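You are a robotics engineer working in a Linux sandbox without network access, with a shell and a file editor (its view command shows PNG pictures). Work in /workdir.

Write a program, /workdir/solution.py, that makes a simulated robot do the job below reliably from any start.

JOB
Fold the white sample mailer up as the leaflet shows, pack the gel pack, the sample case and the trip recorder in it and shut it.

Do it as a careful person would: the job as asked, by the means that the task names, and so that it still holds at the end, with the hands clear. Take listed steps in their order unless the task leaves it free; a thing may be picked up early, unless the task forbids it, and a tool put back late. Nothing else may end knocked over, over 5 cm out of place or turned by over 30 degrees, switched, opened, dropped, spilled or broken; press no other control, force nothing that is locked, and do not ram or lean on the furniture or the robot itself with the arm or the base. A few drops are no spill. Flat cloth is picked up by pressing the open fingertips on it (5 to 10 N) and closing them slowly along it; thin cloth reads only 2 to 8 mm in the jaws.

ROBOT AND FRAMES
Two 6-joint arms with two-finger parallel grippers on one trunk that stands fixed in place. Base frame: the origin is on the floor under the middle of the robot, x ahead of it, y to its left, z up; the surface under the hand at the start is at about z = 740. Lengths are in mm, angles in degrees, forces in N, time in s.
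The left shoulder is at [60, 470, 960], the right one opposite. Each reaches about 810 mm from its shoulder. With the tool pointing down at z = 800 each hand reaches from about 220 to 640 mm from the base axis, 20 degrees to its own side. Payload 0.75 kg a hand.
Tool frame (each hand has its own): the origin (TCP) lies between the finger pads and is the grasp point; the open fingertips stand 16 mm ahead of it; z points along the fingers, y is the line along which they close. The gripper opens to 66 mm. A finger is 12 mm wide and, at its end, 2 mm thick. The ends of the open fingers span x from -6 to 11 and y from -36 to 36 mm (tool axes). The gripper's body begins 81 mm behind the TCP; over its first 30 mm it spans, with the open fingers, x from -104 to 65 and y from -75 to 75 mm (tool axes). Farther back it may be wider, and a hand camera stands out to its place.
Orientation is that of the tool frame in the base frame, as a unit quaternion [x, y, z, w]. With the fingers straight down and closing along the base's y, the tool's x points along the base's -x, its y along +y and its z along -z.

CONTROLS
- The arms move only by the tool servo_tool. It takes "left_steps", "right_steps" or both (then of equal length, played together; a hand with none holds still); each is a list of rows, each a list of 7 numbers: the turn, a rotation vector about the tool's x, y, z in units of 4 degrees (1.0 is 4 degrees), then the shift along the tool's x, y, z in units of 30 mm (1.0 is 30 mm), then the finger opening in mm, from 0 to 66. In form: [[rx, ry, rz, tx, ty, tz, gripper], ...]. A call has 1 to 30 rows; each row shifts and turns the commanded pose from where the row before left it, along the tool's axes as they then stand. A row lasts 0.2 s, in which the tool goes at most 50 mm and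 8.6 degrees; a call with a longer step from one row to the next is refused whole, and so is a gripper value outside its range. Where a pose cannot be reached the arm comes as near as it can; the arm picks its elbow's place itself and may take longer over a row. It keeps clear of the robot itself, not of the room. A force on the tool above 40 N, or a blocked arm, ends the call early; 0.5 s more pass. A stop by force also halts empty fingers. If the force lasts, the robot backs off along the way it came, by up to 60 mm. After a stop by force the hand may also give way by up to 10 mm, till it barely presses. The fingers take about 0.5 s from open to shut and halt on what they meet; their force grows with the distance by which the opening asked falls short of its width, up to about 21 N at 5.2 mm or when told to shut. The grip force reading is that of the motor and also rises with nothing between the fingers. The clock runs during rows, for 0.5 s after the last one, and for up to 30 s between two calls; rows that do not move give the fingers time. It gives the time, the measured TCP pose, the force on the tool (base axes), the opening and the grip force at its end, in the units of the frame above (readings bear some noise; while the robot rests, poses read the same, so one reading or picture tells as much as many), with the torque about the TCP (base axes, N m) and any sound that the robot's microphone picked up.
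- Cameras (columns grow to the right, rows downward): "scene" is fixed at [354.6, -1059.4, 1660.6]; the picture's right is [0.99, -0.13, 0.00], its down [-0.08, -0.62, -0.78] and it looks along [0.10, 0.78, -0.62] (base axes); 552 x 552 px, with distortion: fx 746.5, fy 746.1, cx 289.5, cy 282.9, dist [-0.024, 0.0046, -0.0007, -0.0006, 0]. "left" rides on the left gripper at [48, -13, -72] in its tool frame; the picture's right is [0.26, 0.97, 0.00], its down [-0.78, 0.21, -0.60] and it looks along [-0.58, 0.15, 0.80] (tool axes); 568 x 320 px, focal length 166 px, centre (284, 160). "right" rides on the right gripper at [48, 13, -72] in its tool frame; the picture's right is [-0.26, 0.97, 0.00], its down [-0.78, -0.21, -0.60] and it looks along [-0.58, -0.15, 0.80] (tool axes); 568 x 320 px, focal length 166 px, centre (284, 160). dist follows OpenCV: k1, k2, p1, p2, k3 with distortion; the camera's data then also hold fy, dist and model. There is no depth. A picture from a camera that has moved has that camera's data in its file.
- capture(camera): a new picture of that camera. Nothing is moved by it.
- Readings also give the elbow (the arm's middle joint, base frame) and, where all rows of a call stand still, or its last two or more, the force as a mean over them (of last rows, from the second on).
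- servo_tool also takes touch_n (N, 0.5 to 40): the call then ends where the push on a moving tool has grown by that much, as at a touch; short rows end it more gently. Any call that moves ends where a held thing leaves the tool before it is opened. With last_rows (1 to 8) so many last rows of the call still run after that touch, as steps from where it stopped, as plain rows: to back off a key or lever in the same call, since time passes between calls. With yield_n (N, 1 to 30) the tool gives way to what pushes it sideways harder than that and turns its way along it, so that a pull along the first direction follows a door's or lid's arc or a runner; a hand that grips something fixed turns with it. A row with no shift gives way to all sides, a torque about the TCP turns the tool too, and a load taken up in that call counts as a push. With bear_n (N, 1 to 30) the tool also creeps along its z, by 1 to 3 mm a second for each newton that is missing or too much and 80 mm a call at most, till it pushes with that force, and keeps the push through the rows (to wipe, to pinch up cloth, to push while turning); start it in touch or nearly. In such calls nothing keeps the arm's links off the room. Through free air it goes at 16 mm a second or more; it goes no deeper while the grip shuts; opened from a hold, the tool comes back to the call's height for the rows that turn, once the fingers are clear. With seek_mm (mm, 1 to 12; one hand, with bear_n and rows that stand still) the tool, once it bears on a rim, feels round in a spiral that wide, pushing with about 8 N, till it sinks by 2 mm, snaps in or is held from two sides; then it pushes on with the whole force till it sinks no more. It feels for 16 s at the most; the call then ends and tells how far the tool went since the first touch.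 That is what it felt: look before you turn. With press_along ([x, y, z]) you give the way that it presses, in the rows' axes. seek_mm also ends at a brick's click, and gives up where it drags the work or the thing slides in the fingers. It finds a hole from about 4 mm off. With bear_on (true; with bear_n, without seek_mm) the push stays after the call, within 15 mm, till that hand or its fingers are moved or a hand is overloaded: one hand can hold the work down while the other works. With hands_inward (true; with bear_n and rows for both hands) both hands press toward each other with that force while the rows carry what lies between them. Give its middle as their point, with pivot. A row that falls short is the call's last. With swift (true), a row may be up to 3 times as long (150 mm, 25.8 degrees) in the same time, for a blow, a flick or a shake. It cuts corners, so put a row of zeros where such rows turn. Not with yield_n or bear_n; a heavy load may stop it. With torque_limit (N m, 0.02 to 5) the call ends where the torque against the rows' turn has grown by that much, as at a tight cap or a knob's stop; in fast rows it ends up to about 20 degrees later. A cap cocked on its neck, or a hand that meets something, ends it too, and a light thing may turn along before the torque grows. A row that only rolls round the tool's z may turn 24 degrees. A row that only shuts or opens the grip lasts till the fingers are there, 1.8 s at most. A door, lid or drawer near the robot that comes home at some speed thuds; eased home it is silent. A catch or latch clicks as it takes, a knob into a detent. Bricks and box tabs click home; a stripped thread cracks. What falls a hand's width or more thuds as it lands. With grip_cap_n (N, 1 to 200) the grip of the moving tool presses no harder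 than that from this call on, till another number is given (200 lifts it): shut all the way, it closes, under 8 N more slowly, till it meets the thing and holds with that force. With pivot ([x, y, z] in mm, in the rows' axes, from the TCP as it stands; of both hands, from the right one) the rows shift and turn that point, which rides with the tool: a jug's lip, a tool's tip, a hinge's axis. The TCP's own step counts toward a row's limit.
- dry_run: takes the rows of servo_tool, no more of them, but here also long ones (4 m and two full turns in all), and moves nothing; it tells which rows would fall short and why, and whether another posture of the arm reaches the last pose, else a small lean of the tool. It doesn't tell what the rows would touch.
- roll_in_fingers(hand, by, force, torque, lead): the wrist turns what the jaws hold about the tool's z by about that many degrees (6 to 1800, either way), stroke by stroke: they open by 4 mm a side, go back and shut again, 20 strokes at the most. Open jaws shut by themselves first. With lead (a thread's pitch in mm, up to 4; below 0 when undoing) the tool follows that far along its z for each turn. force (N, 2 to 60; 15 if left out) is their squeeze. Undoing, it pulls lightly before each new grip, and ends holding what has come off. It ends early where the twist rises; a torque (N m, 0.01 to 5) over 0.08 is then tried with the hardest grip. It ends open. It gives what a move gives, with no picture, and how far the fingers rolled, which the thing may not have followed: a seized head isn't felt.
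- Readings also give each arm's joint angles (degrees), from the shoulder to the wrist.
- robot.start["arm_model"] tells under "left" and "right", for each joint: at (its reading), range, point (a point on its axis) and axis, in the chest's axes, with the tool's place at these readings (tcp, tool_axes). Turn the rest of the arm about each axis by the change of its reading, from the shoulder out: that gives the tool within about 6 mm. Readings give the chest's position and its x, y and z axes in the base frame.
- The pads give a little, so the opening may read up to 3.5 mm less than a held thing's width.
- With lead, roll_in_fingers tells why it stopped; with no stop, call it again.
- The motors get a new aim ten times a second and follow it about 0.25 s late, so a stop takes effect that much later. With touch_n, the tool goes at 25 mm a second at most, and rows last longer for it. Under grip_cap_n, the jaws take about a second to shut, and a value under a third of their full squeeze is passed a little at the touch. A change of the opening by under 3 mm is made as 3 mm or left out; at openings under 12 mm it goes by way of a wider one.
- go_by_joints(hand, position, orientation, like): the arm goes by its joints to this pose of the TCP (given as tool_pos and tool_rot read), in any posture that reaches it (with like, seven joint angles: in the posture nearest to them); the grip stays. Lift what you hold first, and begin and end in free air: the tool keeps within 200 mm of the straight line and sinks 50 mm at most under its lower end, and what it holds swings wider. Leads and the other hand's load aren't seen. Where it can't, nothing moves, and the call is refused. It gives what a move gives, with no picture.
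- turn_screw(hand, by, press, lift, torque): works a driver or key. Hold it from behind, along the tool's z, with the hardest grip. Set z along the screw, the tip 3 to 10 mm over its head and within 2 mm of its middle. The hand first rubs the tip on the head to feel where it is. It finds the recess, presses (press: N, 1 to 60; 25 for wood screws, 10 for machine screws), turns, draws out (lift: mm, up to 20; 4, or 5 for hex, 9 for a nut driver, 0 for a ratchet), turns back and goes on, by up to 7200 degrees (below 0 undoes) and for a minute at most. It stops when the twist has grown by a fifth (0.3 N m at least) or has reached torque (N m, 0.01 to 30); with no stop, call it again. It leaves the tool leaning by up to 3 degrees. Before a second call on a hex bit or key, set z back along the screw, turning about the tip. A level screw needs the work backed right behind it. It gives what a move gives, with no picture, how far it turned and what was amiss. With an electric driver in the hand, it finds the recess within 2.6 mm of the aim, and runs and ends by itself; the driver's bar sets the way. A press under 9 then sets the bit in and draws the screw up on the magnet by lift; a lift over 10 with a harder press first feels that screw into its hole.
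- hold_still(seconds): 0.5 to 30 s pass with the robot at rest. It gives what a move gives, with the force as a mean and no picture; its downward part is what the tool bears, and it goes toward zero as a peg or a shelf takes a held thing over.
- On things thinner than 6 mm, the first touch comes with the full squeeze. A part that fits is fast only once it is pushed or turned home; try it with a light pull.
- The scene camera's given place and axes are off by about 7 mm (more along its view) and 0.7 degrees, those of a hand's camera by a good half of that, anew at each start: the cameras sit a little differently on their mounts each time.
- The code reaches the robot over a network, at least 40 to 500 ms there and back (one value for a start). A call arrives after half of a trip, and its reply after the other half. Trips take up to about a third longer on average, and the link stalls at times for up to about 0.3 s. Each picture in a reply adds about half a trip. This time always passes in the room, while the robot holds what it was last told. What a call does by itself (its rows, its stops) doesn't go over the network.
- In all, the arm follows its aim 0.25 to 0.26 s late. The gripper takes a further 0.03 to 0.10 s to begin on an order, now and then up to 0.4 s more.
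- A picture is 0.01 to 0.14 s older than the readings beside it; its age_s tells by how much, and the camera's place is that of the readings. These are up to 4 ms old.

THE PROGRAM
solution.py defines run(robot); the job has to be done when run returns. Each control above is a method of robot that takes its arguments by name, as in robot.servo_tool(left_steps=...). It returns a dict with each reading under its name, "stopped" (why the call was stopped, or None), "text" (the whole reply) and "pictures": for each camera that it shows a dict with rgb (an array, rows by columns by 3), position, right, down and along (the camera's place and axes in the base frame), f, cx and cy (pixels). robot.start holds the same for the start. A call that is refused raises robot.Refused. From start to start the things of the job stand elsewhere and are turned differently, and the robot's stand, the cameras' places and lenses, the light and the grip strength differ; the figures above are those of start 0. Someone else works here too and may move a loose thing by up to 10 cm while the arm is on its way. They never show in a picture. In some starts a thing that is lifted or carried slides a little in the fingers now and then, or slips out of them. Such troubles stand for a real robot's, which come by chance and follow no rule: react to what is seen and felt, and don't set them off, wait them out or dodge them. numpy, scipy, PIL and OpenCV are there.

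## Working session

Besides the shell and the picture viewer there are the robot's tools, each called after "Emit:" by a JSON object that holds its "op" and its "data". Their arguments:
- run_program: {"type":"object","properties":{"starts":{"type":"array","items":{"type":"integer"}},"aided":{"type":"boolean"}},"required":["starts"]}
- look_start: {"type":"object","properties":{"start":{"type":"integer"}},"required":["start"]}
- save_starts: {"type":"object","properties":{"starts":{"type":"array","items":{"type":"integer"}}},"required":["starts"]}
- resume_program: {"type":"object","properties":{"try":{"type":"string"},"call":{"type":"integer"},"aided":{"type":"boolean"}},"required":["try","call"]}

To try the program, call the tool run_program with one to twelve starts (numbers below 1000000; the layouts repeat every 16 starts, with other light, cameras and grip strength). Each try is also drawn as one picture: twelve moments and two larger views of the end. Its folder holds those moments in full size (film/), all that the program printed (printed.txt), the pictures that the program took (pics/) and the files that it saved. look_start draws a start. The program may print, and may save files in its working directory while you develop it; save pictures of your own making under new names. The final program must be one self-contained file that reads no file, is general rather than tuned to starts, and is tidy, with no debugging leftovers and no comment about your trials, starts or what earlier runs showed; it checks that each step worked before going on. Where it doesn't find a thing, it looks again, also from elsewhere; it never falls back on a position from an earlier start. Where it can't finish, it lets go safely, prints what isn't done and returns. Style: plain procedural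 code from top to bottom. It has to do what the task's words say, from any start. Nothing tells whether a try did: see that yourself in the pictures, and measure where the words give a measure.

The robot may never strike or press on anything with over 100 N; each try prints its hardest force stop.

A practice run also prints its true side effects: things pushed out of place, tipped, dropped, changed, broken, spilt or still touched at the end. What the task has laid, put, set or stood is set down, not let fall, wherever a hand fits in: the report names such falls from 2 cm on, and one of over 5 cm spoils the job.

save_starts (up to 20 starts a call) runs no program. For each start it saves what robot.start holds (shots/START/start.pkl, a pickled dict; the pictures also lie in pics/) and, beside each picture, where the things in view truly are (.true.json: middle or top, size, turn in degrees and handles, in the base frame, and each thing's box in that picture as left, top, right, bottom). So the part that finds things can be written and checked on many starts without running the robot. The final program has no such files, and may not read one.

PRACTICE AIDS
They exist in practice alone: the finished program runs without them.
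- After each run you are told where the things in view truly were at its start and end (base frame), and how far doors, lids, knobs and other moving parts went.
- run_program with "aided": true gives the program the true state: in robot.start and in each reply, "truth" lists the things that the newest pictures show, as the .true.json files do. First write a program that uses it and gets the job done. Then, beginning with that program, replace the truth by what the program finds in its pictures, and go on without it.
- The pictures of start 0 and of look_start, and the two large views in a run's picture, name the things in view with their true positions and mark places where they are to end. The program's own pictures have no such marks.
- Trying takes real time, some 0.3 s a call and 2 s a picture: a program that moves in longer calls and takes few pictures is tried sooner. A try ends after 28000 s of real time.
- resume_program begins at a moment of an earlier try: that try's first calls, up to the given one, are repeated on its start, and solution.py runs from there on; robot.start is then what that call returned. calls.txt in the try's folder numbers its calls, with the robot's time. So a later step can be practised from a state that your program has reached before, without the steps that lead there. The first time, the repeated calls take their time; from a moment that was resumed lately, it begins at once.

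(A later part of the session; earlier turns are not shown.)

View /workdir/runs/061_start0/film.png

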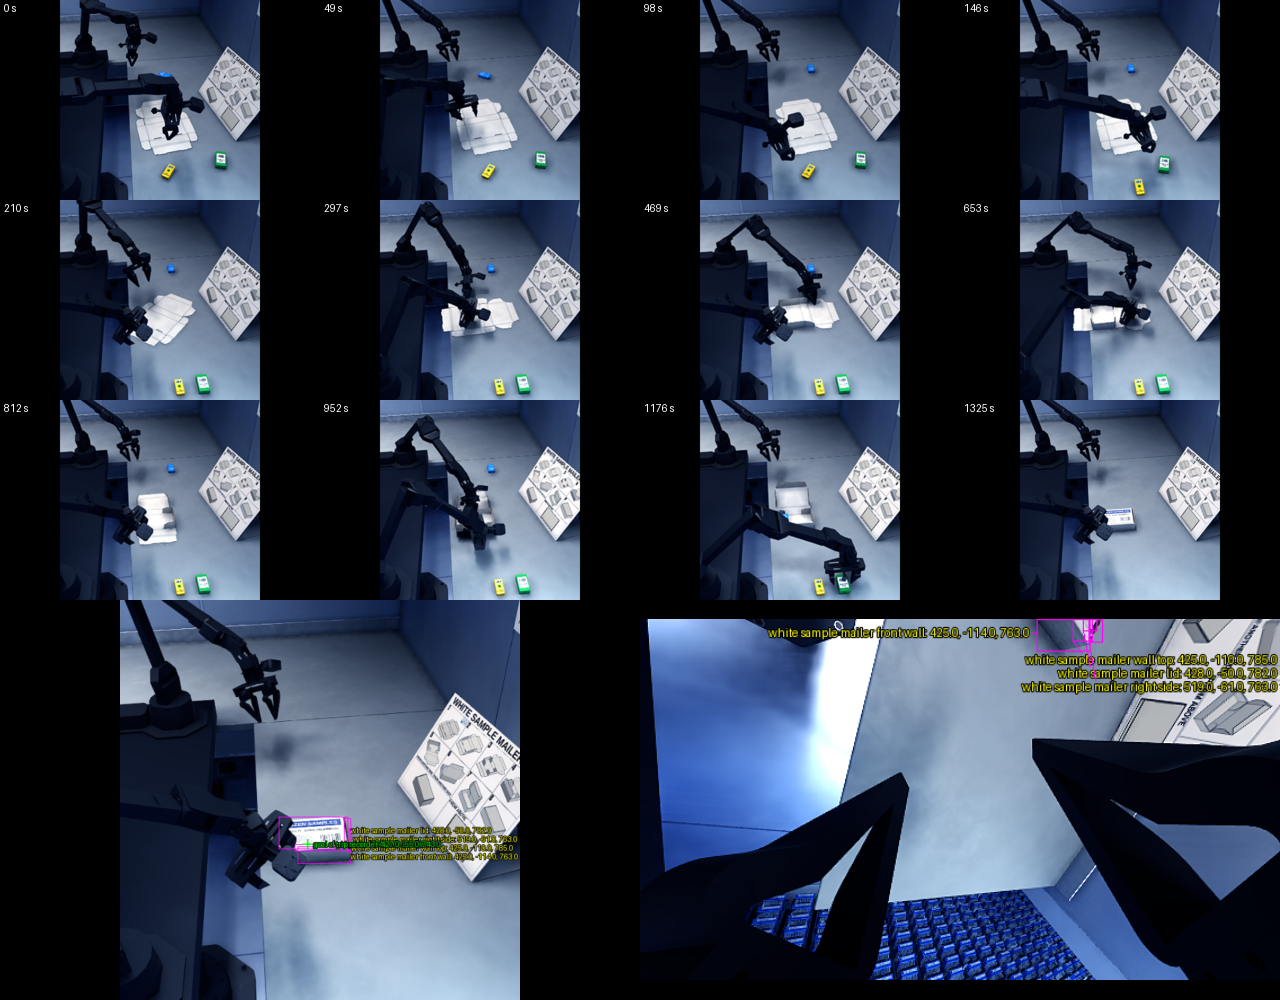

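```bash
cd /workdir && cp -r src dev/src_061 && for k in 0 1 2 3 4 5 6; do echo "== $k"; awk '/MARK packed/{f=1} f' runs/061_start$k/dbg.txt | cut -c1-170 | head -24; done
```

```text
== 0
MARK packed 464 t=1243
466 survey r err -4.7 2.1 0.8 flap 55/47 feL 86/89 beL 83/86 beR 81/86
468 claw r w -0.0 -56.0 40.7 | at -0.9 -56.4 38.2 | F 0 1 15 g7.4 | 425 -49 -2 t0 
470 behind l w -0.0 151.5 39.5 | at 0.5 151.4 39.1 | F 0 0 0 g0.1 | 425 -49 -2 t0 
471 lid 88 10 l w -0.0 74.6 73.5 | at -3.7 72.7 72.3 | F -8 6 3 g0.1 | 425 -49 -2 t0 lid=7.1 beL=89.8 back=90.4 beR=89.8
472 lid 90 30 l w -0.0 53.7 67.9 | at 2.3 55.7 64.2 | F -6 9 5 g0.1 | 425 -49 -2 t0 feL=91.0 lid=27.7 feR=91.0
473 lid 90 52 l w -0.0 39.0 56.5 | at 2.4 41.5 53.3 | F -6 8 5 g0.7 | 425 -49 -2 t0 lid=50.2
474 alone l w -0.0 39.0 56.5 | at 0.9 44.9 49.1 | F -4 3 2 g0.7 | 425 -49 -2 t0 feL=89.5 lid=53.3 feR=89.5
475 ready r w -0.0 -92.7 47.0 | at -2.0 -92.1 45.1 | F 2 1 -2 g0.1 | 425 -51 -2 t0 lid=70.5
476 horn r w -0.0 -74.7 47.0 | at -0.7 -76.8 44.7 | F -10 -8 1 g0.1 | 426 -54 -2 t0 flap=57.6 lid=67.3
477 horn r w -0.0 -66.7 47.0 | at 0.6 -71.5 43.5 | F -9 -10 2 g0.1 | 427 -55 -2 t0 flap=72.3 lid=64.6
478 horn r w -0.0 -59.7 47.0 | at 1.2 -64.2 43.3 | F -9 -11 0 g0.0 | 428 -57 -2 t0 flap=88.8 lid=61.6
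479 horn r w -0.0 -59.7 43.5 | at 1.5 -63.2 42.5 | F 0 -6 7 g0.1 | 428 -57 -2 t0 flap=91.3
480 horn r w -0.0 -52.7 43.0 | at 1.9 -56.8 40.2 | F -10 -18 4 g0.0 | 428 -54 -2 t0 flap=99.1
481 press l w -0.0 33.2 45.3 | at 4.9 33.4 47.6 | F -5 15 13 g0.2 | 428 -54 -2 t0 flap=100.4 lid=63.5 beL=92.8 beR=93.2
482 press l w -0.0 31.4 40.0 | at 4.7 31.9 43.0 | F -5 15 13 g0.1 | 428 -54 -2 t0 flap=103.4 lid=69.4
483 captured l w -0.0 31.4 40.0 | at 1.3 36.7 35.0 | F 0 0 3 g1.0 | 426 -55 -2 t0 flap=91.6 lid=84.4 beL=89.2 back=86.2 beR=89.2
484 shut l w -0.0 31.3 30.1 | at 1.5 34.4 27.2 | F -1 2 8 g1.9 | 427 -57 -2 t0 flap=87.3 lid=92.9 beL=94.2 back=90.7 beR=94.2
490 locate right 0 False [(0.77, 163)] err -7.2 8.7 1.0 feL 86/89 lid 93/95 beL 83/89 beR 81/89
490 locate right 60 False [(0.78, 166), (0.52, 88), (0.37, 69)] err -7.2 8.7 1.0 feL 86/89 lid 93/95 beL 83/89 beR 81/89
490 locate right 180 False [(0.69, 163), (0.78, 166), (0.54, 105)] err -7.2 8.7 1.0 feL 86/89 lid 93/95 beL 83/89 beR 81/89
492 locate right 0 False [(0.9, 171)] err -7.2 9.0 1.2 feL 86/89 lid 93/95 beL 83/89 beR 81/89
492 locate right 60 False [(0.89, 169), (0.71, 128), (0.45, 101)] err -7.2 9.0 1.2 feL 86/89 lid 93/95 beL 83/89 beR 81/89
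492 locate right 180 False [(0.89, 169), (0.84, 181), (0.44, 101)] err -7.2 9.0 1.2 feL 86/89 lid 93/95 beL 83/89 beR 81/89
== 1
MARK packed 456 t=1188
458 survey r err 0.7 -5.3 -0.1 feR 86/89 beR 82/86 beL 83/86 flap 54/45
460 claw r w -0.0 -56.0 40.7 | at -1.4 -55.7 38.0 | F -3 0 19 g7.6 | 421 -40 0 t0 
462 behind l w -0.0 151.6 39.2 | at 0.2 151.9 38.2 | F 1 0 0 g0.1 | 421 -40 0 t0 
463 lid 88 10 l w -0.0 74.6 73.5 | at -3.0 73.4 71.3 | F -8 8 3 g0.1 | 421 -40 0 t0 beR=90.0 back=90.6 beL=90.0 lid=7.1
464 lid 90 30 l w -0.0 53.7 67.9 | at 1.4 56.4 63.6 | F -8 10 4 g0.1 | 421 -40 0 t0 front=90.6 lid=27.6
465 lid 90 52 l w -0.0 39.0 56.5 | at 1.2 41.9 51.5 | F -8 8 5 g0.1 | 421 -40 0 t0 lid=52.3
466 alone l w -0.0 39.0 56.5 | at 0.6 43.4 49.0 | F -3 2 2 g0.2 | 421 -40 0 t0 front=89.3 lid=54.6
467 ready r w -0.0 -92.7 47.0 | at 0.1 -91.9 45.9 | F 1 2 -1 g0.1 | 421 -40 0 t0 lid=71.7
468 horn r w -0.0 -74.7 47.0 | at -1.0 -77.3 44.0 | F -8 -8 1 g0.0 | 421 -41 0 t0 lid=70.8 flap=53.3
469 horn r w -0.0 -66.7 47.0 | at -0.1 -71.6 43.1 | F -8 -10 1 g0.0 | 422 -43 0 t0 lid=67.8 flap=69.5
470 horn r w -0.0 -59.7 47.0 | at 0.6 -64.8 42.1 | F -8 -12 0 g0.1 | 422 -44 0 t0 lid=65.3 flap=85.5
471 horn r w -0.0 -59.7 43.5 | at 0.7 -63.0 41.7 | F 0 -5 7 g0.1 | 422 -44 0 t0 front=90.4 flap=89.3
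472 horn r w -0.0 -52.7 43.0 | at -1.7 -53.7 39.8 | F -7 -14 3 g1.4 | 420 -42 0 t0 flap=100.8
473 press l w -0.0 33.2 45.3 | at -0.6 31.4 45.6 | F -7 15 12 g0.7 | 420 -42 0 t0 lid=68.6 flap=102.2
474 press l w -0.0 31.4 40.0 | at -0.4 30.6 38.7 | F -8 16 13 g4.0 | 420 -42 0 t0 lid=76.0
475 captured l w -0.0 31.4 40.0 | at -1.8 34.3 31.3 | F -1 0 2 g1.5 | 419 -43 -1 t0 front=89.3 back=86.6 lid=88.7 flap=89.6
476 shut l w -0.0 31.3 30.1 | at -0.6 33.4 26.8 | F -5 5 7 g1.7 | 420 -44 -1 t0 beR=93.8 back=90.5 wR=95.0 beL=93.8 lid=93.2 flap=87.1
482 survey r back wall lid err 1.0 -6.4 -0.5 feR 86/89 beR 82/89 back 111/87 beL 83/89 lid 38/96 flap 87/83
484 survey r err 1.1 -6.2 -0.4 feR 86/89 beR 82/89 back 111/87 beL 83/89 lid 38/96 flap 87/83
486 claw r w -0.0 -56.0 40.7 | at -2.2 -56.2 37.9 | F 0 -1 19 g7.5 | 420 -44 -1 t0 beR=89.4 back=87.5 beL=89.4 lid=96.2 flap=82.1
488 behind l w -0.0 25.5 54.1 | at 7.9 36.6 46.5 | F -5 8 0 g1.8 | 421 -44 -2 t0 front=90.4 back=90.6 top=90.1 lid=93.0 flap=85.3
489 lid 88 38 l w -0.0 50.3 65.0 | at -5.1 47.2 55.9 | F 11 -10 -7 g0.0 | 421 -44 -2 t0 back=87.3 lid=96.0 flap=81.6
490 lid 90 38 l w -0.0 47.3 64.0 | at -7.3 42.5 57.1 | F -8 7 3 g0.1 | 421 -44 -2 t0 
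== 2
MARK packed 463 t=1185
465 survey r err -11.3 -2.3 -0.0 beR 82/85 flap 53/46 beL 82/85
467 claw r w -0.0 -56.0 40.7 | at -0.6 -58.3 38.5 | F -2 0 18 g7.6 | 430 -43 1 t0 
469 behind l w -0.0 151.9 38.9 | at 0.6 151.9 38.8 | F 3 -1 0 g0.0 | 430 -43 1 t0 back=48.3
470 lid 88 10 l w 0.0 74.6 73.5 | at -3.4 73.3 72.6 | F -7 8 4 g0.1 | 430 -43 1 t0 beR=89.8 lid=6.5 beL=89.8 back=90.4
471 lid 90 30 l w -0.0 53.7 67.9 | at 0.2 56.5 65.2 | F -7 9 4 g0.0 | 430 -43 1 t0 feR=91.0 front=90.6 lid=25.5 feL=90.5
472 lid 90 52 l w -0.0 39.0 56.5 | at 0.4 40.9 53.6 | F -6 8 5 g0.5 | 430 -43 1 t0 lid=49.7
473 alone l w -0.0 39.0 56.5 | at -0.4 43.0 49.4 | F 5 -3 0 g0.0 | 430 -43 1 t0 feR=89.5 front=89.3 lid=52.6 feL=89.5
474 ready r w -0.0 -92.7 47.0 | at -0.9 -93.3 44.4 | F 1 1 -3 g0.0 | 431 -44 0 t0 lid=68.8
475 horn r w -0.0 -74.7 47.0 | at -0.5 -75.8 45.8 | F -9 -6 2 g0.2 | 431 -45 0 t0 flap=50.1
476 horn r w -0.0 -66.7 47.0 | at 0.4 -71.9 44.3 | F -8 -9 2 g0.0 | 432 -46 1 t0 lid=66.1 flap=62.7
477 horn r w -0.0 -59.7 47.0 | at 1.3 -65.6 43.3 | F -7 -10 1 g0.1 | 432 -48 1 t0 lid=63.1 flap=78.7
478 horn r w -0.0 -59.7 43.5 | at 1.2 -63.9 42.0 | F -4 -8 7 g0.0 | 432 -48 1 t0 front=90.3 flap=81.9
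479 horn r w -0.0 -52.7 43.0 | at 1.7 -54.6 42.0 | F -4 -12 3 g0.0 | 433 -47 0 t0 lid=60.6 flap=96.6
480 press l w -0.0 33.2 45.3 | at -2.0 32.3 43.9 | F -7 16 13 g0.1 | 430 -43 0 t0 beR=91.4 lid=68.9 flap=102.3
481 press l w -0.0 31.4 40.0 | at -1.5 30.8 38.6 | F -5 15 11 g2.5 | 430 -44 0 t0 lid=74.9
482 captured l w -0.0 31.4 40.0 | at -3.0 33.7 31.9 | F 2 -1 3 g0.5 | 429 -47 -1 t0 front=89.3 beR=89.2 lid=86.9 flap=90.6 back=86.4
483 shut l w -0.0 31.3 30.1 | at -2.2 33.5 25.8 | F -3 3 7 g1.3 | 430 -47 -1 t0 beR=93.4 lid=93.6 flap=86.5 beL=93.3 back=90.1 wR=94.9
489 survey r back wall lid err -8.1 -1.9 -0.1 feR 86/89 beR 82/89 beL 82/89
MARK shut 490 t=1252
== 3
MARK packed 451 t=1146
453 survey r err -2.4 -0.7 0.1 beL 82/86 flap 55/48 beR 82/86
455 claw r w -0.0 -56.0 40.7 | at -1.5 -56.3 37.7 | F -2 0 16 g7.6 | 422 -45 -1 t0 inner=90.3
457 behind l w -0.0 151.2 39.8 | at -0.2 152.1 38.5 | F -5 2 1 g0.1 | 422 -45 -1 t0 
458 lid 88 10 l w -0.0 74.6 73.5 | at -2.1 73.3 71.3 | F -6 7 3 g0.0 | 422 -45 -1 t0 beL=89.5 back=90.0 lid=6.4 beR=89.5
459 lid 90 30 l w -0.0 53.7 67.9 | at 2.0 56.9 63.3 | F -7 10 5 g0.0 | 422 -45 -1 t0 front=90.6 lid=25.5 feR=90.6
460 lid 90 52 l w -0.0 39.0 56.5 | at 2.2 42.3 51.9 | F -6 9 5 g0.2 | 422 -45 -1 t0 lid=50.1
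461 alone l w -0.0 39.0 56.5 | at 0.6 45.5 46.5 | F -3 4 1 g1.1 | 422 -45 -1 t0 front=89.3 lid=53.7 feR=89.5
462 ready r w -0.0 -92.7 47.0 | at -0.6 -92.8 44.6 | F 3 1 -2 g0.1 | 423 -47 -1 t0 lid=69.1
463 horn r w -0.0 -74.7 47.0 | at -0.9 -76.5 44.2 | F -9 -8 2 g0.0 | 423 -48 -1 t0 lid=67.6 flap=56.8
464 horn r w -0.0 -66.7 47.0 | at 0.8 -69.8 43.8 | F -9 -9 0 g0.0 | 424 -51 -1 t0 lid=63.7 flap=75.6
465 horn r w -0.0 -59.7 47.0 | at 1.6 -63.4 44.1 | F -7 -10 1 g0.1 | 425 -52 -1 t0 lid=60.8 flap=90.9
466 horn r w -0.0 -59.7 43.5 | at 1.0 -61.3 41.0 | F 0 -3 4 g0.2 | 425 -52 -1 t0 lid=62.0 flap=94.5
467 horn r w -0.0 -52.7 43.0 | at 1.8 -57.5 40.2 | F -9 -16 5 g0.3 | 425 -50 -1 t0 front=90.6 flap=99.0
468 press l w -0.0 33.2 45.3 | at 4.2 35.8 46.6 | F -5 17 15 g0.1 | 425 -50 -1 t0 beR=91.8
469 press l w -0.0 31.4 40.0 | at 4.4 33.3 41.4 | F -8 17 15 g0.1 | 426 -50 -1 t0 lid=69.1 flap=102.8
470 captured l w -0.0 31.4 40.0 | at -3.5 31.9 32.9 | F 6 -7 3 g2.1 | 417 -63 -3 t0 back=86.0 front=89.3 lid=83.3 flap=55.7 beR=89.2
471 shut l w -0.0 31.3 30.1 | at -1.8 28.9 31.5 | F -2 2 12 g2.9 | 418 -63 -3 t0 back=90.6 lid=84.9 flap=32.5
477 locate right 0 False [(0.68, 145)] err 0.3 32.3 3.0 beL 82/86 back 88/51 lid 93/49 flap 86/49 beR 82/87
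477 locate right 60 False [(0.54, 113), (0.48, 52), (0.55, 61)] err 0.3 32.3 3.0 beL 82/86 back 88/51 lid 93/49 flap 86/49 beR 82/87
477 locate right 180 True [(0.64, 122), (0.61, 28), (0.74, 63)] err 84.3 211.2 -120.3 beL 82/86 back 18/51 lid 33/49 flap 85/49 beR 82/87
477 survey r back wall lid err 84.3 211.2 -120.3 beL 82/86 back 18/51 lid 33/49 flap 85/49 beR 82/87
479 locate right 0 False [(0.31, 127)] err 71.2 186.5 -116.6 beL 82/86 back 18/29 lid 33/28 flap 85/45 beR 82/86
479 locate right 60 False [(0.33, 110), (0.27, 92), (0.31, 112)] err 71.2 186.5 -116.6 beL 82/86 back 18/29 lid 33/28 flap 85/45 beR 82/86
== 4
MARK packed 482 t=1217
484 survey r err -2.3 4.1 0.3 beR 82/86 flap 57/48 beL 83/85
486 claw r w -0.0 -56.0 40.7 | at -0.5 -57.0 39.0 | F -5 -1 19 g8.4 | 429 -53 0 t0 
488 behind l w -0.0 151.5 39.3 | at 1.0 152.3 38.3 | F 0 0 0 g0.0 | 429 -53 0 t0 
489 lid 88 10 l w -0.0 74.6 73.5 | at -2.6 72.7 71.4 | F -10 8 3 g0.1 | 429 -53 0 t0 front=90.6 feR=90.9 back=90.3 beR=89.7 lid=6.0 beL=89.7
490 lid 90 30 l w -0.0 53.7 67.9 | at 2.5 56.2 64.2 | F -8 11 4 g0.1 | 429 -53 0 t0 lid=25.5
491 lid 90 52 l w -0.0 39.0 56.5 | at 2.6 41.2 53.6 | F -6 8 6 g0.9 | 429 -53 0 t0 lid=48.5
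492 alone l w -0.0 39.0 56.5 | at 1.6 43.9 48.7 | F -6 5 3 g0.7 | 429 -54 0 t0 front=89.3 feR=89.5 lid=51.8
493 ready r w -0.0 -92.7 47.0 | at -0.3 -93.3 44.7 | F 2 1 -2 g0.1 | 430 -55 0 t0 lid=67.1
494 horn r w -0.0 -74.7 47.0 | at -0.2 -75.0 46.7 | F -10 -7 2 g0.1 | 430 -55 0 t0 flap=52.2
495 horn r w -0.0 -66.7 47.0 | at 1.4 -70.2 44.4 | F -8 -9 3 g0.0 | 431 -57 0 t0 flap=71.2 lid=63.0
496 horn r w -0.0 -59.7 47.0 | at 2.0 -65.8 43.1 | F -11 -13 2 g0.0 | 432 -58 0 t0 flap=80.9 lid=61.7
497 horn r w -0.0 -59.7 43.5 | at 2.8 -64.2 42.7 | F 0 -7 11 g0.0 | 432 -58 0 t0 front=90.7 flap=83.0
498 horn r w -0.0 -52.7 43.0 | at 2.0 -55.5 41.4 | F -6 -15 4 g2.2 | 433 -57 -1 t0 flap=96.0 lid=60.1 beL=90.7
499 press l w -0.0 33.2 45.3 | at 6.0 35.7 48.5 | F -11 22 17 g0.0 | 433 -57 -1 t0 beR=92.8
500 press l w -0.0 31.4 40.0 | at 6.2 33.2 42.3 | F -8 18 13 g0.1 | 434 -57 -1 t0 flap=102.1 lid=68.9
501 captured l w -0.0 31.4 40.0 | at -1.7 31.2 36.5 | F -5 3 6 g2.2 | 426 -74 0 t0 front=89.3 back=85.1 beR=89.1 flap=56.9 lid=77.3 beL=89.1
502 shut l w -0.0 31.3 30.1 | at 1.0 26.8 38.3 | F 3 -1 15 g2.1 | 428 -75 0 t0 back=90.6 beR=90.1 lid=72.3 beL=90.1
508 locate right 0 False [(0.59, 132)] err -2.9 47.0 2.2 back 88/51 beR 82/87 flap 86/56 lid 93/41 beL 83/86
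508 locate right 60 False [(0.62, 127), (0.76, 66), (0.52, 62)] err -2.9 47.0 2.2 back 88/51 beR 82/87 flap 86/56 lid 93/41 beL 83/86
508 locate right 180 False [(0.49, 120), (0.62, 127), (0.51, 100)] err -2.9 47.0 2.2 back 88/51 beR 82/87 flap 86/56 lid 93/41 beL 83/86
510 locate right 0 False [(0.61, 104)] err -3.0 46.9 2.2 back 88/51 beR 82/87 flap 86/56 lid 93/41 beL 83/86
510 locate right 60 True [(0.6, 136), (0.42, 76), (0.48, 54)] err 46.6 3.9 0.4 back 101/51 beR 82/87 flap 86/56 lid 93/41 beL 83/86
510 survey r back wall lid err 46.6 3.9 0.4 back 101/51 beR 82/87 flap 86/56 lid 93/41 beL 83/86
== 5
MARK packed 495 t=1262
497 survey r err -2.6 -1.4 0.1 beL 83/86 flap 57/46 feL 86/89 beR 82/86 feR 86/89
499 claw r w -0.0 -56.0 40.7 | at -0.3 -57.5 38.5 | F 2 1 16 g6.5 | 422 -45 0 t0 
501 behind l w -0.0 151.5 39.4 | at 0.1 152.1 37.3 | F -1 1 0 g0.0 | 422 -45 0 t0 
502 lid 88 10 l w -0.0 74.6 73.5 | at -2.7 72.7 70.6 | F -8 7 3 g0.1 | 422 -45 0 t0 beL=89.5 lid=7.1 back=90.0 beR=89.5
503 lid 90 30 l w -0.0 53.7 67.9 | at 1.7 56.6 63.0 | F -7 10 4 g0.0 | 422 -45 0 t0 lid=25.8 feL=91.0 front=90.6 feR=91.0
504 lid 90 52 l w -0.0 39.0 56.5 | at 1.7 41.5 51.4 | F -6 9 6 g0.1 | 422 -45 0 t0 lid=50.5
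505 alone l w -0.0 39.0 56.5 | at 1.0 43.4 48.5 | F 3 -2 1 g0.9 | 422 -45 0 t0 lid=52.8 feL=89.5 front=89.3 feR=89.5
506 ready r w -0.0 -92.7 47.0 | at -0.6 -92.6 44.6 | F 1 1 -2 g0.0 | 422 -45 0 t0 lid=69.6
507 horn r w -0.0 -74.7 47.0 | at 0.7 -76.8 44.2 | F -9 -8 2 g0.2 | 422 -48 0 t0 lid=66.7 flap=52.9
508 horn r w -0.0 -66.7 47.0 | at 2.4 -70.7 43.6 | F -9 -10 1 g0.0 | 424 -49 0 t0 lid=63.1 flap=70.1
509 horn r w -0.0 -59.7 47.0 | at 3.2 -66.6 42.6 | F -9 -13 0 g0.1 | 424 -50 0 t0 lid=61.3 flap=80.5
510 horn r w -0.0 -59.7 43.5 | at 3.6 -64.9 42.2 | F 0 -9 10 g0.2 | 424 -50 0 t0 flap=82.5 front=90.7
511 horn r w -0.0 -52.7 43.0 | at 4.7 -57.3 41.0 | F -8 -16 5 g0.1 | 426 -50 0 t0 beL=90.5 lid=59.2 flap=96.3 feL=90.5 beR=90.6 feR=90.4
512 press l w -0.0 33.2 45.3 | at 2.0 35.1 41.9 | F -9 19 11 g0.1 | 423 -47 0 t0 lid=69.0 flap=102.7 beR=92.0
513 press l w -0.0 31.4 40.0 | at 3.5 33.3 41.4 | F -9 22 17 g0.0 | 424 -48 0 t0 beR=93.6
514 captured l w -0.0 31.4 40.0 | at -1.5 29.7 38.9 | F 0 0 7 g3.0 | 419 -64 -2 t0 beL=89.1 lid=75.4 flap=58.9 back=85.0 feL=89.5 beR=89.1 front=89.3 feR=89.5
515 shut l w -0.0 31.3 30.1 | at 2.2 25.0 41.1 | F -9 8 17 g3.3 | 422 -67 -3 t0 lid=72.2 back=88.6
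521 locate right 0 False [(0.61, 140)] err -3.4 42.6 2.8 beL 83/86 lid 93/41 flap 86/58 back 88/51 feL 86/89 beR 82/87 feR 86/89
521 locate right 60 False [(0.61, 131), (0.61, 62), (0.66, 46)] err -3.4 42.6 2.8 beL 83/86 lid 93/41 flap 86/58 back 88/51 feL 86/89 beR 82/87 feR 86/89
521 locate right 180 False [(0.54, 132), (0.46, 89), (0.6, 83)] err -3.4 42.6 2.8 beL 83/86 lid 93/41 flap 86/58 back 88/51 feL 86/89 beR 82/87 feR 86/89
523 locate right 0 False [(0.73, 127)] err -3.5 42.5 2.8 beL 83/86 lid 93/41 flap 86/58 back 88/51 feL 86/89 beR 82/87 feR 86/89
523 locate right 60 False [(0.69, 127), (0.41, 57), (0.39, 75)] err -3.5 42.5 2.8 beL 83/86 lid 93/41 flap 86/58 back 88/51 feL 86/89 beR 82/87 feR 86/89
523 locate right 180 False [(0.47, 117), (0.53, 132), (0.52, 127)] err -3.5 42.5 2.8 beL 83/86 lid 93/41 flap 86/58 back 88/51 feL 86/89 beR 82/87 feR 86/89
== 6
MARK packed 434 t=1192
436 survey r err 1.2 4.0 0.4 inner 89/93 top 89/86 feR 86/89 beR 82/86 flap 55/45 beL 82/86
438 claw r w -0.0 -56.0 40.7 | at -0.3 -57.0 38.7 | F 0 2 15 g7.5 | 422 -46 0 t0 
440 behind l w -0.0 151.7 39.2 | at 0.7 152.5 38.7 | F 2 0 0 g0.0 | 422 -47 0 t0 
441 lid 88 10 l w -0.0 74.6 73.5 | at -2.3 73.9 70.5 | F -6 8 3 g0.1 | 422 -47 0 t0 feR=90.5 beR=89.4 lid=8.0 back=88.4 beL=89.4
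442 lid 90 30 l w -0.0 53.7 67.9 | at 1.1 56.6 63.5 | F -6 10 4 g0.0 | 422 -47 0 t0 front=90.6 feL=90.4 lid=24.3 back=90.6
443 lid 90 52 l w -0.0 39.0 56.5 | at 0.9 41.0 51.7 | F -6 9 5 g0.1 | 422 -47 0 t0 lid=49.8
444 alone l w -0.0 39.0 56.5 | at 0.4 43.5 48.3 | F 2 -2 0 g0.9 | 421 -47 0 t0 front=89.3 feR=89.5 feL=89.5 lid=51.8
445 ready r w -0.0 -92.7 47.0 | at -2.0 -93.3 44.7 | F -4 -3 -1 g0.0 | 422 -47 0 t0 lid=69.0
446 horn r w -0.0 -74.7 47.0 | at -0.3 -75.8 43.9 | F -9 -8 2 g0.0 | 422 -49 0 t0 lid=67.8 flap=54.4
447 horn r w -0.0 -66.7 47.0 | at 1.0 -70.4 43.5 | F -8 -11 1 g0.0 | 423 -50 0 t0 lid=64.3 flap=70.1
448 horn r w -0.0 -59.7 47.0 | at 1.3 -64.7 42.0 | F -11 -13 1 g0.1 | 424 -50 0 t0 lid=62.8 flap=81.5
449 horn r w -0.0 -59.7 43.5 | at 1.9 -63.3 42.3 | F 2 -4 7 g0.1 | 424 -50 0 t0 front=90.6 feR=90.5 flap=84.4
450 horn r w -0.0 -52.7 43.0 | at 2.9 -56.5 41.9 | F -8 -17 6 g0.1 | 425 -51 0 t0 lid=60.1 flap=97.5
451 press l w -0.0 33.2 45.3 | at 4.7 36.2 46.3 | F -7 19 15 g0.1 | 425 -51 0 t0 beR=92.2
452 press l w -0.0 31.4 40.0 | at 4.8 33.6 40.9 | F -7 18 14 g0.0 | 426 -51 0 t0 lid=68.9 flap=103.0
453 captured l w -0.0 31.4 40.0 | at -3.1 28.7 38.3 | F 0 -2 6 g4.3 | 418 -65 -2 t0 front=89.3 feR=89.5 beR=89.1 lid=75.7 back=84.8 flap=57.7
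454 shut l w -0.0 31.3 30.1 | at -0.5 26.0 40.2 | F 1 -3 16 g4.0 | 419 -67 -2 t0 lid=73.2 back=87.8
460 locate right 0 False [(0.77, 165)] err 2.4 46.0 3.3 inner 89/92 top 89/86 feR 86/89 beR 82/87 lid 93/41 back 88/51 flap 86/57 beL 82/86
460 locate right 60 False [(0.57, 124), (0.56, 99), (0.6, 41)] err 2.4 46.0 3.3 inner 89/92 top 89/86 feR 86/89 beR 82/87 lid 93/41 back 88/51 flap 86/57 beL 82/86
460 locate right 180 True [(0.58, 138), (0.57, 124), (0.59, 121)] err 1.7 42.0 -84.7 inner 89/92 top 89/86 feR 86/89 beR 82/87 lid 93/41 back 9/51 flap 86/57 beL 82/86
460 survey r back wall lid err 1.7 42.0 -84.7 inner 89/92 top 89/86 feR 86/89 beR 82/87 lid 93/41 back 9/51 flap 86/57 beL 82/86
462 survey r err 0.5 42.2 -84.7 inner 89/92 top 89/86 feR 86/89 beR 82/87 lid 93/41 back 10/51 flap 86/57 beL 82/86
465 claw r w 0.0 -56.0 40.7 | at 1.8 -54.8 39.5 | F 1 1 20 g0.1 | 418 -88 -3 t0 beR=86.1 lid=40.3 back=48.6 beL=86.4
```

```bash
cd /workdir && grep -v "^[0-9]* \(lift\|push\|arc\|more\|held\|off\|ear\|gripped\)" runs/061_start7/dbg.txt | awk '/MARK clear/{f=1} f' | cut -c1-190 | head -120
```

```text
MARK clear 71 t=176
73 survey l err -2.6 -1.0 -0.3 
77 STOP stopped in row 18 (left hand): the force on the tool passed its limit at 40 N (the reading slide_stroke<lay_blank<fold_sides
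stroke [24.2 27.9  0. ] -42 [array([104., 160.]), array([-113.,    0.])] [array([323.7,  94.8, 492.4, 151.6]), array([ 443.4, -146.8,  362.2,  -84.4])] ([467.0, -29.0, 742.0], 45.0, 0)
81 survey l err -1.4 -2.8 -0.4 
stroke [7.4 1.4 0. ] -45 [array([ 45., 219.]), array([-113.,    0.])] [array([344.5, 154. , 529.2, 159.9]), array([ 388. , -112.5,  324.6,  -16.4])] ([454.0, -36.0, 742.0], 1.0, 0)
89 survey l err 2.6 -2.2 -0.3 
stroke [-11.3  -4.9   0. ] -46 [array([-112.,   78.]), array([  50., -126.])] [array([342.7,  36.9, 412.6, 112.6]), array([ 508.3, -164.2,  324.9, -132.7])] ([416.0, -27.0, 742.0], -44.0, 0)
97 survey l err 3.0 0.2 -0.6 
stroke [-5.6 -2.7  0. ] -46 [array([-113.,    0.]), array([113.,   0.])] [array([337.8,  49.5, 427.7, 120. ]), array([ 500.4, -107.4,  373.7,  -99.5])] ([397.0, 1.0, 741.0], -86.0, 0)
105 survey l err 3.0 3.3 -0.4 
MARK laid 105 t=290
108 hold r w 33.5 0.9 3.9 | at 35.2 1.4 2.7 | F 2 -2 20 g23.4 | 397 1 -86 t0 
110 survey l err 2.3 2.5 -0.2 
117 survey l left side left front ear left back ear err 1.2 2.3 -0.4 feL 4/0
124 survey l left side left front ear left back ear err 1.3 2.2 -0.4 feL 3/0
133 survey l left side left front ear left back ear err 1.1 2.2 -0.3 
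137 hold l w -33.4 0.7 3.9 | at -36.3 1.1 2.7 | F -4 -3 20 g25.5 | 398 1 -86 t0 
139 survey r err 3.2 2.0 -0.3 
146 survey r right side right front ear right back ear err 4.3 2.2 -0.5 feR 5/0
156 survey r right side right front ear right back ear err 4.6 2.0 -0.3 
MARK sides 157 t=445
160 hold r w 63.8 141.2 4.1 | at 62.7 140.2 1.7 | F -1 1 20 g25.6 | 399 1 -86 t0 
162 survey l left front ear err 1.9 1.9 -0.3 
171 survey l left front ear err 1.3 1.9 -0.4 
175 hold l w -63.6 141.0 4.0 | at -63.3 140.1 2.9 | F -2 -1 21 g22.4 | 398 1 -86 t0 
177 survey r right front ear err 4.0 1.7 -0.5 
187 survey r right front ear err 4.5 1.6 -0.6 
191 hold r w 70.3 -79.1 3.7 | at 72.2 -79.8 2.4 | F 3 -2 19 g25.6 | 398 1 -86 t0 
193 survey l left back ear err 1.6 2.6 -0.7 
202 survey l left back ear err 2.4 3.0 -0.3 
206 hold l w -70.2 -79.4 3.7 | at -72.7 -79.4 3.1 | F -7 -2 22 g23.7 | 398 2 -86 t0 
208 survey r right back ear err 3.7 2.2 -0.2 
217 survey r right back ear err 3.9 2.3 -0.4 
MARK ears 218 t=656
221 survey l err 3.5 2.6 -0.3 
224 grip l w -92.8 10.0 16.4 | at -91.1 9.7 16.8 | F 2 3 -1 g32.9 | 399 0 -85 t0 
225 carried l w -96.5 -24.8 16.4 | at -96.8 -21.8 16.6 | F -2 -1 0 g32.2 | 361 3 -89 t0 
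228 survey l err 2.7 3.1 -0.3 
231 hold r w 26.6 156.0 4.1 | at 26.8 154.0 2.5 | F 5 -8 21 g24.0 | 361 3 -89 t0 
233 survey l err 3.1 3.4 -0.3 
241 survey l left wing err 3.5 3.3 -0.3 
248 survey l left wing err 3.4 2.9 -0.2 
256 survey l left wing err 3.5 2.9 -0.2 
260 hold l w -26.6 156.0 4.1 | at -25.5 155.0 3.7 | F -7 -7 20 g25.4 | 357 6 -89 t0 
262 survey r err 2.9 2.6 -0.3 
269 survey r right wing err 3.3 2.6 -0.2 
278 survey r right wing err 3.3 2.4 -0.3 
MARK wings 279 t=831
282 survey l err 2.7 2.3 -0.4 
285 grip l w -92.9 10.0 16.4 | at -92.0 9.5 16.7 | F -2 -2 0 g33.4 | 357 6 -89 t0 
286 carried l w 38.6 -33.1 16.4 | at 38.9 -31.6 17.0 | F 8 3 0 g32.1 | 420 -42 0 t0 
289 survey l err 1.8 -2.6 -0.1 
292 hold r w -9.4 126.5 4.1 | at -9.4 126.8 3.8 | F -1 0 17 g24.9 | 419 -42 0 t0 
294 survey l err 2.8 -2.2 -0.4 
299 STOP stopped in row 3 (right hand): the force on the tool passed its limit at 40 N (the reading break_crease<fold_panel<fold_wings_and_flap
301 survey l flap err 3.0 -0.4 -0.4 flap 12/0
310 survey l flap err 2.8 -0.1 -0.4 flap 16/0
318 survey l flap err 3.5 -2.2 -0.2 
325 survey l flap err 4.0 -2.1 -0.1 
333 survey l flap err 4.2 -1.8 0.1 flap 58/53
MARK flap 334 t=993
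337 hold l w 0.8 28.5 4.0 | at 0.2 29.3 3.2 | F -1 1 20 g25.7 | 415 -46 -1 t0 
339 survey r err 1.6 -4.2 -0.3 flap 58/53
346 survey r front wall err 1.4 -4.7 -0.3 flap 58/53 top 0/2
353 survey r front wall err 1.2 -4.4 -0.2 flap 58/53 top 0/4
362 survey r front wall err 1.7 -3.7 -0.2 flap 58/53 feL 82/86 feR 82/86 front 46/43 top 0/6
MARK front 362 t=1072
366 curl r w -0.0 -113.1 54.8 | at -1.3 -112.0 54.5 | F 0 -1 -7 g24.5 | 416 -47 -1 t0 front=46.8
367 curl r w -0.0 -82.8 74.1 | at -3.0 -81.4 72.2 | F -6 -5 0 g24.8 | 416 -47 -1 t0 front=68.8 top=7.5
368 curl r w -0.0 -54.2 76.3 | at -3.5 -48.3 76.5 | F -7 -9 3 g0.0 | 416 -48 -1 t0 feL=91.2 feR=90.7 front=90.7 top=13.7 inner=6.8
369 curl r w -0.0 -48.6 62.7 | at -4.0 -40.4 64.6 | F -4 -4 7 g1.9 | 416 -48 -1 t0 feL=96.6 feR=99.6 top=33.0 inner=12.6
370 curl r w -0.0 -44.1 45.8 | at -3.3 -36.8 56.9 | F -12 -12 25 g0.0 | 416 -48 -1 t0 sR=83.4 feL=121.0 sL=80.8 feR=137.1 front=93.8 top=41.3 inner=10.6
371 curl r w -0.0 -40.7 29.9 | at -3.1 -24.6 54.3 | F -16 -10 34 g0.0 | 416 -48 -1 t0 sR=59.4 feL=153.1 sL=59.4 feR=153.1 front=111.4 top=27.2 inner=4.6
374 hold l w 1.0 118.5 3.9 | at -0.8 119.3 3.1 | F -6 6 19 g26.0 | 416 -48 -1 t0 sR=56.7 feL=151.7 sL=56.7 feR=151.7 top=54.2 inner=10.3
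375 tuck 41.9 r w -0.0 -43.8 44.6 | at -1.1 -38.8 47.7 | F 1 3 6 g0.7 | 416 -48 -1 t0 feL=150.3 feR=150.3 inner=7.7
376 tuck 28.3 r w -0.0 -45.8 26.6 | at -1.1 -40.3 29.7 | F -1 0 3 g0.3 | 416 -48 -1 t0 sR=67.9 feL=170.5 feR=170.5 front=105.6 top=108.3 inner=8.9
MARK down 376 t=1105
377 STOP stopped in row 5 (right hand): the held thing left the tool; the commanded pose is now the squeeze_inner_wall<roll_front
378 press 21.9 r w -0.0 -46.0 19.4 | at -1.9 -43.2 23.1 | F 0 3 11 g21.1 | 417 -48 -1 t0 feL=169.5 feR=169.6 front=98.5 top=131.6 inner=2.6
379 STOP stopped in row 1 (right hand): the held thing left the tool; the commanded pose is now the squeeze_inner_wall<roll_front
381 pinch 20.2 r w -0.0 -52.5 21.5 | at -1.3 -47.0 25.9 | F 2 4 1 g31.5 | 417 -49 -1 t3 back=2.6 feL=167.2 feR=167.3 front=90.7 top=142.0 inner=0.8
383 press 25.8 r w -0.0 -46.0 19.4 | at -2.0 -46.6 16.8 | F -1 -1 4 g5.3 | 418 -48 -1 t0 back=-0.0 front=88.6 top=139.8 inner=5.8
384 STOP stopped in row 4 (right hand): the held thing left the tool; the commanded pose is now the squeeze_inner_wall<roll_front
386 pinch 20.0 r w -0.0 -52.5 21.5 | at 0.5 -46.9 26.0 | F 7 11 3 g30.5 | 420 -48 -1 t3 back=2.8 top=145.2 inner=-0.9
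388 press 24.4 r w -0.0 -46.0 19.4 | at -1.1 -47.0 17.4 | F -1 0 7 g29.6 | 421 -46 -1 t0 back=0.2 feL=165.6 feR=165.7 front=86.1 top=142.4 inner=5.4
390 pinch 18.6 r w -0.0 -52.5 21.5 | at 0.2 -46.8 26.9 | F 6 8 4 g27.8 | 422 -46 -1 t2 back=2.4 front=88.1 top=145.1 inner=0.1
392 rock94 25.1 r w -0.0 -53.6 20.9 | at -0.7 -52.7 24.7 | F -4 -3 0 g1.0 | 421 -46 -1 t0 back=0.0 feL=161.9 feR=162.0 front=76.9 top=140.5 inner=4.7
393 rock90 24.8 r w -0.0 -53.6 20.5 | at 0.0 -50.9 21.8 | F 6 6 0 g0.2 | 422 -46 -1 t0 top=141.7
394 rock95 26.0 r w -0.0 -53.6 21.0 | at -2.0 -55.7 16.2 | F -3 -3 2 g3.7 | 421 -47 -1 t0 feL=159.7 feR=159.9 front=73.5 top=151.4 inner=5.9
395 rock100 27.1 r w -0.0 -53.5 21.5 | at -1.4 -55.6 19.0 | F 0 -1 5 g12.3 | 421 -47 -1 t1 back=1.1
403 survey r front wall err -3.3 -4.5 -1.4 flap 58/53 sR 87/68 feL 87/102 sL 88/70 feR 87/102 front 2/62 top 87/90 inner 87/1
EXC Trouble('the front wall does not stay rolled') [('steps', 1859), ('<lambda>', 1854), ('roll_front', 1373)]
```

```bash
cd /workdir && grep -h "TEXT\|miss\|STOP" runs/061_start*/dbg.txt | cut -c1-260 | head -40; cat dev/ld.py
```

```text
340 STOP stopped in row 2 (right hand): the held thing left the tool; the commanded pose is now the squeeze_inner_wall<roll_front
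   miss right [ 8.   1.6  7.9 -0.4  0.6  0.5]
   miss right [-1.2 -2.2 10.7  0.6 -0.8 -0.6]
77 STOP stopped in row 18 (left hand): the force on the tool passed its limit at 40 N (the reading slide_stroke<lay_blank<fold_sides
299 STOP stopped in row 3 (right hand): the force on the tool passed its limit at 40 N (the reading break_crease<fold_panel<fold_wings_and_flap
377 STOP stopped in row 5 (right hand): the held thing left the tool; the commanded pose is now the squeeze_inner_wall<roll_front
379 STOP stopped in row 1 (right hand): the held thing left the tool; the commanded pose is now the squeeze_inner_wall<roll_front
384 STOP stopped in row 4 (right hand): the held thing left the tool; the commanded pose is now the squeeze_inner_wall<roll_front
for f in ('a_core','b_vision','c_steps','z_dev'): exec(compile(open(f'/workdir/src/{f}.py').read(),f,'exec'))
def fresh(k):
    class R: start=pickle.load(open(f'/workdir/shots/{k%16}/start.pkl','rb'))
    begin(R); return R.start
def rundir(n,k=None): return sorted(glob.glob('/workdir/runs/%03d_start%s'%(n,'*' if k is None else k)))[0]
def logof(n,k=None): return pickle.load(open(rundir(n,k)+'/log.pkl','rb'))
def enter(l):
    import copy
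    S.update(copy.deepcopy(l['S'])); S['reply']=l['r']; return view_of(l['cam'],l['pic'])
def grid(ims,cols,name='/workdir/v/a.png'):
    ims=list(ims)
    while len(ims)%cols: ims.append(ims[0]*0)
    cv2.imwrite(name,np.vstack([np.hstack(ims[i:i+cols]) for i in range(0,len(ims),cols)]))
def bright(v,sc=1):
    im=(255*(v['rgb'][:,:,::-1]/255.)**0.8).astype(np.uint8)
    return cv2.resize(im,None,fx=sc,fy=sc,interpolation=cv2.INTER_CUBIC)
def overlay(v,sc=1,x=None,crop=None):
    x=S['x'] if x is None else x; im=bright(v,sc)
    mis,_=match_edges(v,x,2,~family([])); shown,good,px=v['dbg']; r=np.full(len(px),9.); 
    if good.any(): r[good]=abs(mis(x))
    for u,s,e in zip(px,shown,r):
        if s: cv2.circle(im,tuple(int(a) for a in ((u+.5)*sc-.5)*4),int(2+1*sc),(0,200,0) if e<.8 else (0,0,255),-1,cv2.LINE_AA,2)
    return im
def label(im,t): cv2.putText(im,t,(4,14),0,.45,(0,255,255),1,cv2.LINE_AA); return im
```

```bash
cd /workdir && for k in 0 1 2 3 4 5 6 7; do echo "== $k"; awk '/MARK flap/{f=1} /MARK down/{f=0} f' runs/061_start$k/dbg.txt | grep "curl\|tuck\|survey" | tail -9 | sed 's/ r w -0.0//; s/| F.*t[0-9] /|/' | cut -c1-150; done
```

```text
== 0
335 survey r front wall err -5.2 2.1 0.6 flap 55/52 feL 81/86 feR 82/86 sR 88/84
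339 curl -113.1 54.8 | at -0.4 -113.3 53.7 |front=48.5
340 curl -82.8 74.1 | at -1.2 -83.1 72.6 |inner=2.4 top=2.9 front=69.8
341 curl -54.2 76.3 | at -1.7 -50.9 76.6 |inner=7.4 top=9.4 front=90.7 feL=90.8 feR=90.6
342 curl -48.6 62.7 | at -1.8 -42.4 64.9 |inner=12.6 top=30.3 feL=99.4 feR=102.4
343 curl -44.1 45.8 | at -2.9 -40.7 44.1 |inner=11.7 top=58.9 feL=97.6 feR=96.5
344 curl -40.7 29.9 | at -2.9 -41.0 23.7 |top=94.4 front=88.5 feL=92.2 feR=91.9 sL=89.7 sR=89.7
348 tuck 41.6 -43.8 44.6 | at -0.8 -43.7 42.4 |inner=6.9 top=95.6 front=86.7 feL=89.5 feR=89.4
349 tuck 30.1 -45.8 26.6 | at 0.7 -45.2 30.1 |inner=32.5 top=98.0 front=88.1
== 1
325 survey r front wall err 0.2 -4.0 -0.3 sR 85/83 feR 82/86 feL 81/86 flap 53/51
329 curl -113.1 54.8 | at -0.3 -112.5 54.0 |front=50.0
330 curl -82.8 74.1 | at -1.1 -80.6 75.5 |front=72.5 top=2.8
331 curl -54.2 76.3 | at -2.1 -50.4 77.2 |feR=95.8 front=91.1 feL=95.8 top=10.2 inner=8.1
332 curl -48.6 62.7 | at -2.7 -41.8 64.7 |feR=105.4 front=92.1 feL=105.6 top=30.7 inner=12.6
333 curl -44.1 45.8 | at -4.1 -40.1 42.0 |feR=100.1 feL=100.1 top=60.7
334 curl -40.7 29.9 | at -2.9 -41.4 23.4 |sR=86.6 feR=95.5 front=90.7 sL=86.6 feL=95.5 top=70.8 inner=40.7
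338 tuck 43.0 -43.8 44.6 | at 0.0 -43.6 43.6 |feR=91.0 front=88.4 feL=90.8 top=71.0 inner=32.4
339 tuck 29.0 -45.8 26.6 | at 2.4 -45.7 27.1 |front=89.4 top=96.2 inner=40.7
== 2
342 survey r front wall err -11.1 -1.4 -0.1 feR 82/86 sR 87/83 flap 55/50 feL 82/86
346 curl -113.1 54.8 | at 0.8 -112.3 55.0 |front=49.1
347 curl -82.8 74.1 | at -0.5 -81.5 73.4 |front=70.5 top=3.0 inner=2.5
348 curl -54.2 76.3 | at -1.3 -50.1 77.5 |feR=93.0 front=90.9 top=9.6 inner=7.6 feL=92.5
349 curl -48.6 62.7 | at -2.2 -41.5 64.9 |feR=105.7 front=91.9 top=30.5 inner=12.6 feL=102.4
350 curl -44.1 45.8 | at -3.4 -39.6 43.8 |feR=98.9 top=60.1 inner=11.7 feL=99.4
351 curl -40.7 29.9 | at -2.0 -40.7 26.3 |feR=95.6 sR=86.7 front=90.5 top=72.4 inner=33.8 feL=95.6 sL=86.7
355 tuck 42.7 -43.8 44.6 | at 0.5 -43.6 44.6 |feR=89.3 front=87.5 top=77.9 inner=23.4 feL=89.5
356 tuck 29.2 -45.8 26.6 | at 1.3 -44.5 28.6 |feR=90.5 sR=90.1 front=90.4 top=97.8 inner=34.8 feL=90.5
== 3
326 survey r front wall err -2.5 -0.6 -0.4 sL 86/83 feR 81/86 flap 56/52 feL 81/86 sR 86/83
330 curl -113.1 54.8 | at -0.7 -112.2 54.4 |front=49.1
331 curl -82.8 74.1 | at -1.5 -81.0 75.3 |inner=2.4 top=2.9 front=71.6
332 curl -54.2 76.3 | at -2.5 -49.2 76.9 |inner=8.2 top=10.2 front=90.9 feR=93.0 feL=93.2
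333 curl -48.6 62.7 | at -3.0 -40.6 65.2 |inner=13.1 top=29.6 front=91.9 feR=104.1 feL=104.9
334 curl -44.1 45.8 | at -4.0 -39.7 44.7 |inner=11.9 top=57.8 feR=97.8 feL=97.8
335 curl -40.7 29.9 | at -3.4 -41.2 23.6 |inner=12.9 top=93.8 front=90.3 sL=89.9 feR=94.2 feL=93.8 sR=89.9
339 tuck 41.8 -43.8 44.6 | at -0.2 -44.0 43.5 |inner=6.9 top=90.6 feR=89.6 feL=89.5
340 tuck 31.0 -45.8 26.6 | at -0.5 -43.2 34.2 |inner=18.0 top=98.3
== 4
355 survey r front wall err -2.2 4.4 0.1 feL 82/86 sR 87/84 flap 57/53
359 curl -113.1 54.8 | at 1.8 -113.0 53.9 |front=48.3
360 curl -82.8 74.1 | at 0.3 -81.0 74.5 |inner=2.4 top=2.9 front=71.0
361 curl -54.2 76.3 | at -0.6 -49.8 77.9 |inner=7.7 top=9.7 front=90.7 feR=90.8 feL=90.9
362 curl -48.6 62.7 | at -1.1 -41.7 65.4 |inner=12.6 top=30.1 feR=104.2 feL=100.4
363 curl -44.1 45.8 | at -1.9 -39.9 44.2 |top=60.2 feR=98.9 feL=98.4
364 curl -40.7 29.9 | at -1.2 -41.1 25.2 |inner=11.7 top=93.8 feR=94.1 feL=94.3 sR=89.9 sL=89.9
368 tuck 42.0 -43.8 44.6 | at 1.4 -43.5 43.8 |inner=6.4 top=92.0 feR=89.6 feL=89.6
369 tuck 30.3 -45.8 26.6 | at 1.3 -43.3 34.1 |inner=21.1 top=98.6
== 5
372 survey r front wall err -2.4 -0.8 -0.5 flap 56/53 feL 81/86 feR 81/86 sR 87/83
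376 curl -113.1 54.8 | at 0.5 -113.1 53.4 |front=47.7
377 curl -82.8 74.1 | at -2.8 -82.2 72.1 |inner=2.4 top=4.1 front=69.4
378 curl -54.2 76.3 | at -2.7 -50.5 76.0 |feL=90.8 inner=7.2 top=10.2 front=90.7 feR=90.8
379 curl -48.6 62.7 | at -3.1 -41.3 64.9 |feL=102.5 inner=13.0 top=29.9 front=91.7 feR=103.0
380 curl -44.1 45.8 | at -3.8 -40.3 42.3 |feL=98.9 inner=11.6 top=60.8 feR=98.9
381 curl -40.7 29.9 | at -3.3 -41.0 24.2 |sL=89.8 feL=94.4 top=93.1 front=90.5 feR=94.3 sR=89.8
385 tuck 42.7 -43.8 44.6 | at 0.2 -44.0 44.1 |feL=89.5 inner=6.6 top=92.0 front=88.2 feR=89.5
386 tuck 28.8 -45.8 26.6 | at 0.8 -46.5 31.6 |inner=31.2 top=98.2
== 6
313 survey r front wall err 0.7 3.4 -0.0 top 0/5 front 47/43 feR 81/85 sR 87/83 feL 81/86 flap 55/50 sL 86/83
317 curl -113.1 54.8 | at 0.6 -112.5 54.1 |front=46.6
318 curl -82.8 74.1 | at -1.2 -81.4 73.9 |top=6.5 front=68.9
319 curl -54.2 76.3 | at -2.9 -48.9 76.8 |inner=6.6 top=12.1 front=90.7 feR=90.9 feL=90.9
320 curl -48.6 62.7 | at -3.5 -41.6 64.8 |inner=12.7 top=30.4 feR=101.0 feL=101.2
321 curl -44.1 45.8 | at -3.5 -39.7 45.3 |top=57.8 feR=98.2 feL=98.2
322 curl -40.7 29.9 | at -2.9 -40.9 25.1 |top=93.0 feR=94.4 sR=89.7 feL=94.0 sL=89.7
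326 tuck 42.5 -43.8 44.6 | at 0.5 -42.9 42.9 |inner=6.7 top=92.1 front=89.3 feR=89.5 feL=89.5
327 tuck 30.6 -45.8 26.6 | at 0.7 -43.2 34.8 |inner=19.2 top=98.2
== 7
362 survey r front wall err 1.7 -3.7 -0.2 flap 58/53 feL 82/86 feR 82/86 front 46/43 top 0/6
366 curl -113.1 54.8 | at -1.3 -112.0 54.5 |front=46.8
367 curl -82.8 74.1 | at -3.0 -81.4 72.2 |front=68.8 top=7.5
368 curl -54.2 76.3 | at -3.5 -48.3 76.5 |feL=91.2 feR=90.7 front=90.7 top=13.7 inner=6.8
369 curl -48.6 62.7 | at -4.0 -40.4 64.6 |feL=96.6 feR=99.6 top=33.0 inner=12.6
370 curl -44.1 45.8 | at -3.3 -36.8 56.9 |sR=83.4 feL=121.0 sL=80.8 feR=137.1 front=93.8 top=41.3 inner=10.6
371 curl -40.7 29.9 | at -3.1 -24.6 54.3 |sR=59.4 feL=153.1 sL=59.4 feR=153.1 front=111.4 top=27.2 inner=4.6
375 tuck 41.9 -43.8 44.6 | at -1.1 -38.8 47.7 |feL=150.3 feR=150.3 inner=7.7
376 tuck 28.3 -45.8 26.6 | at -1.1 -40.3 29.7 |sR=67.9 feL=170.5 feR=170.5 front=105.6 top=108.3 inner=8.9
```

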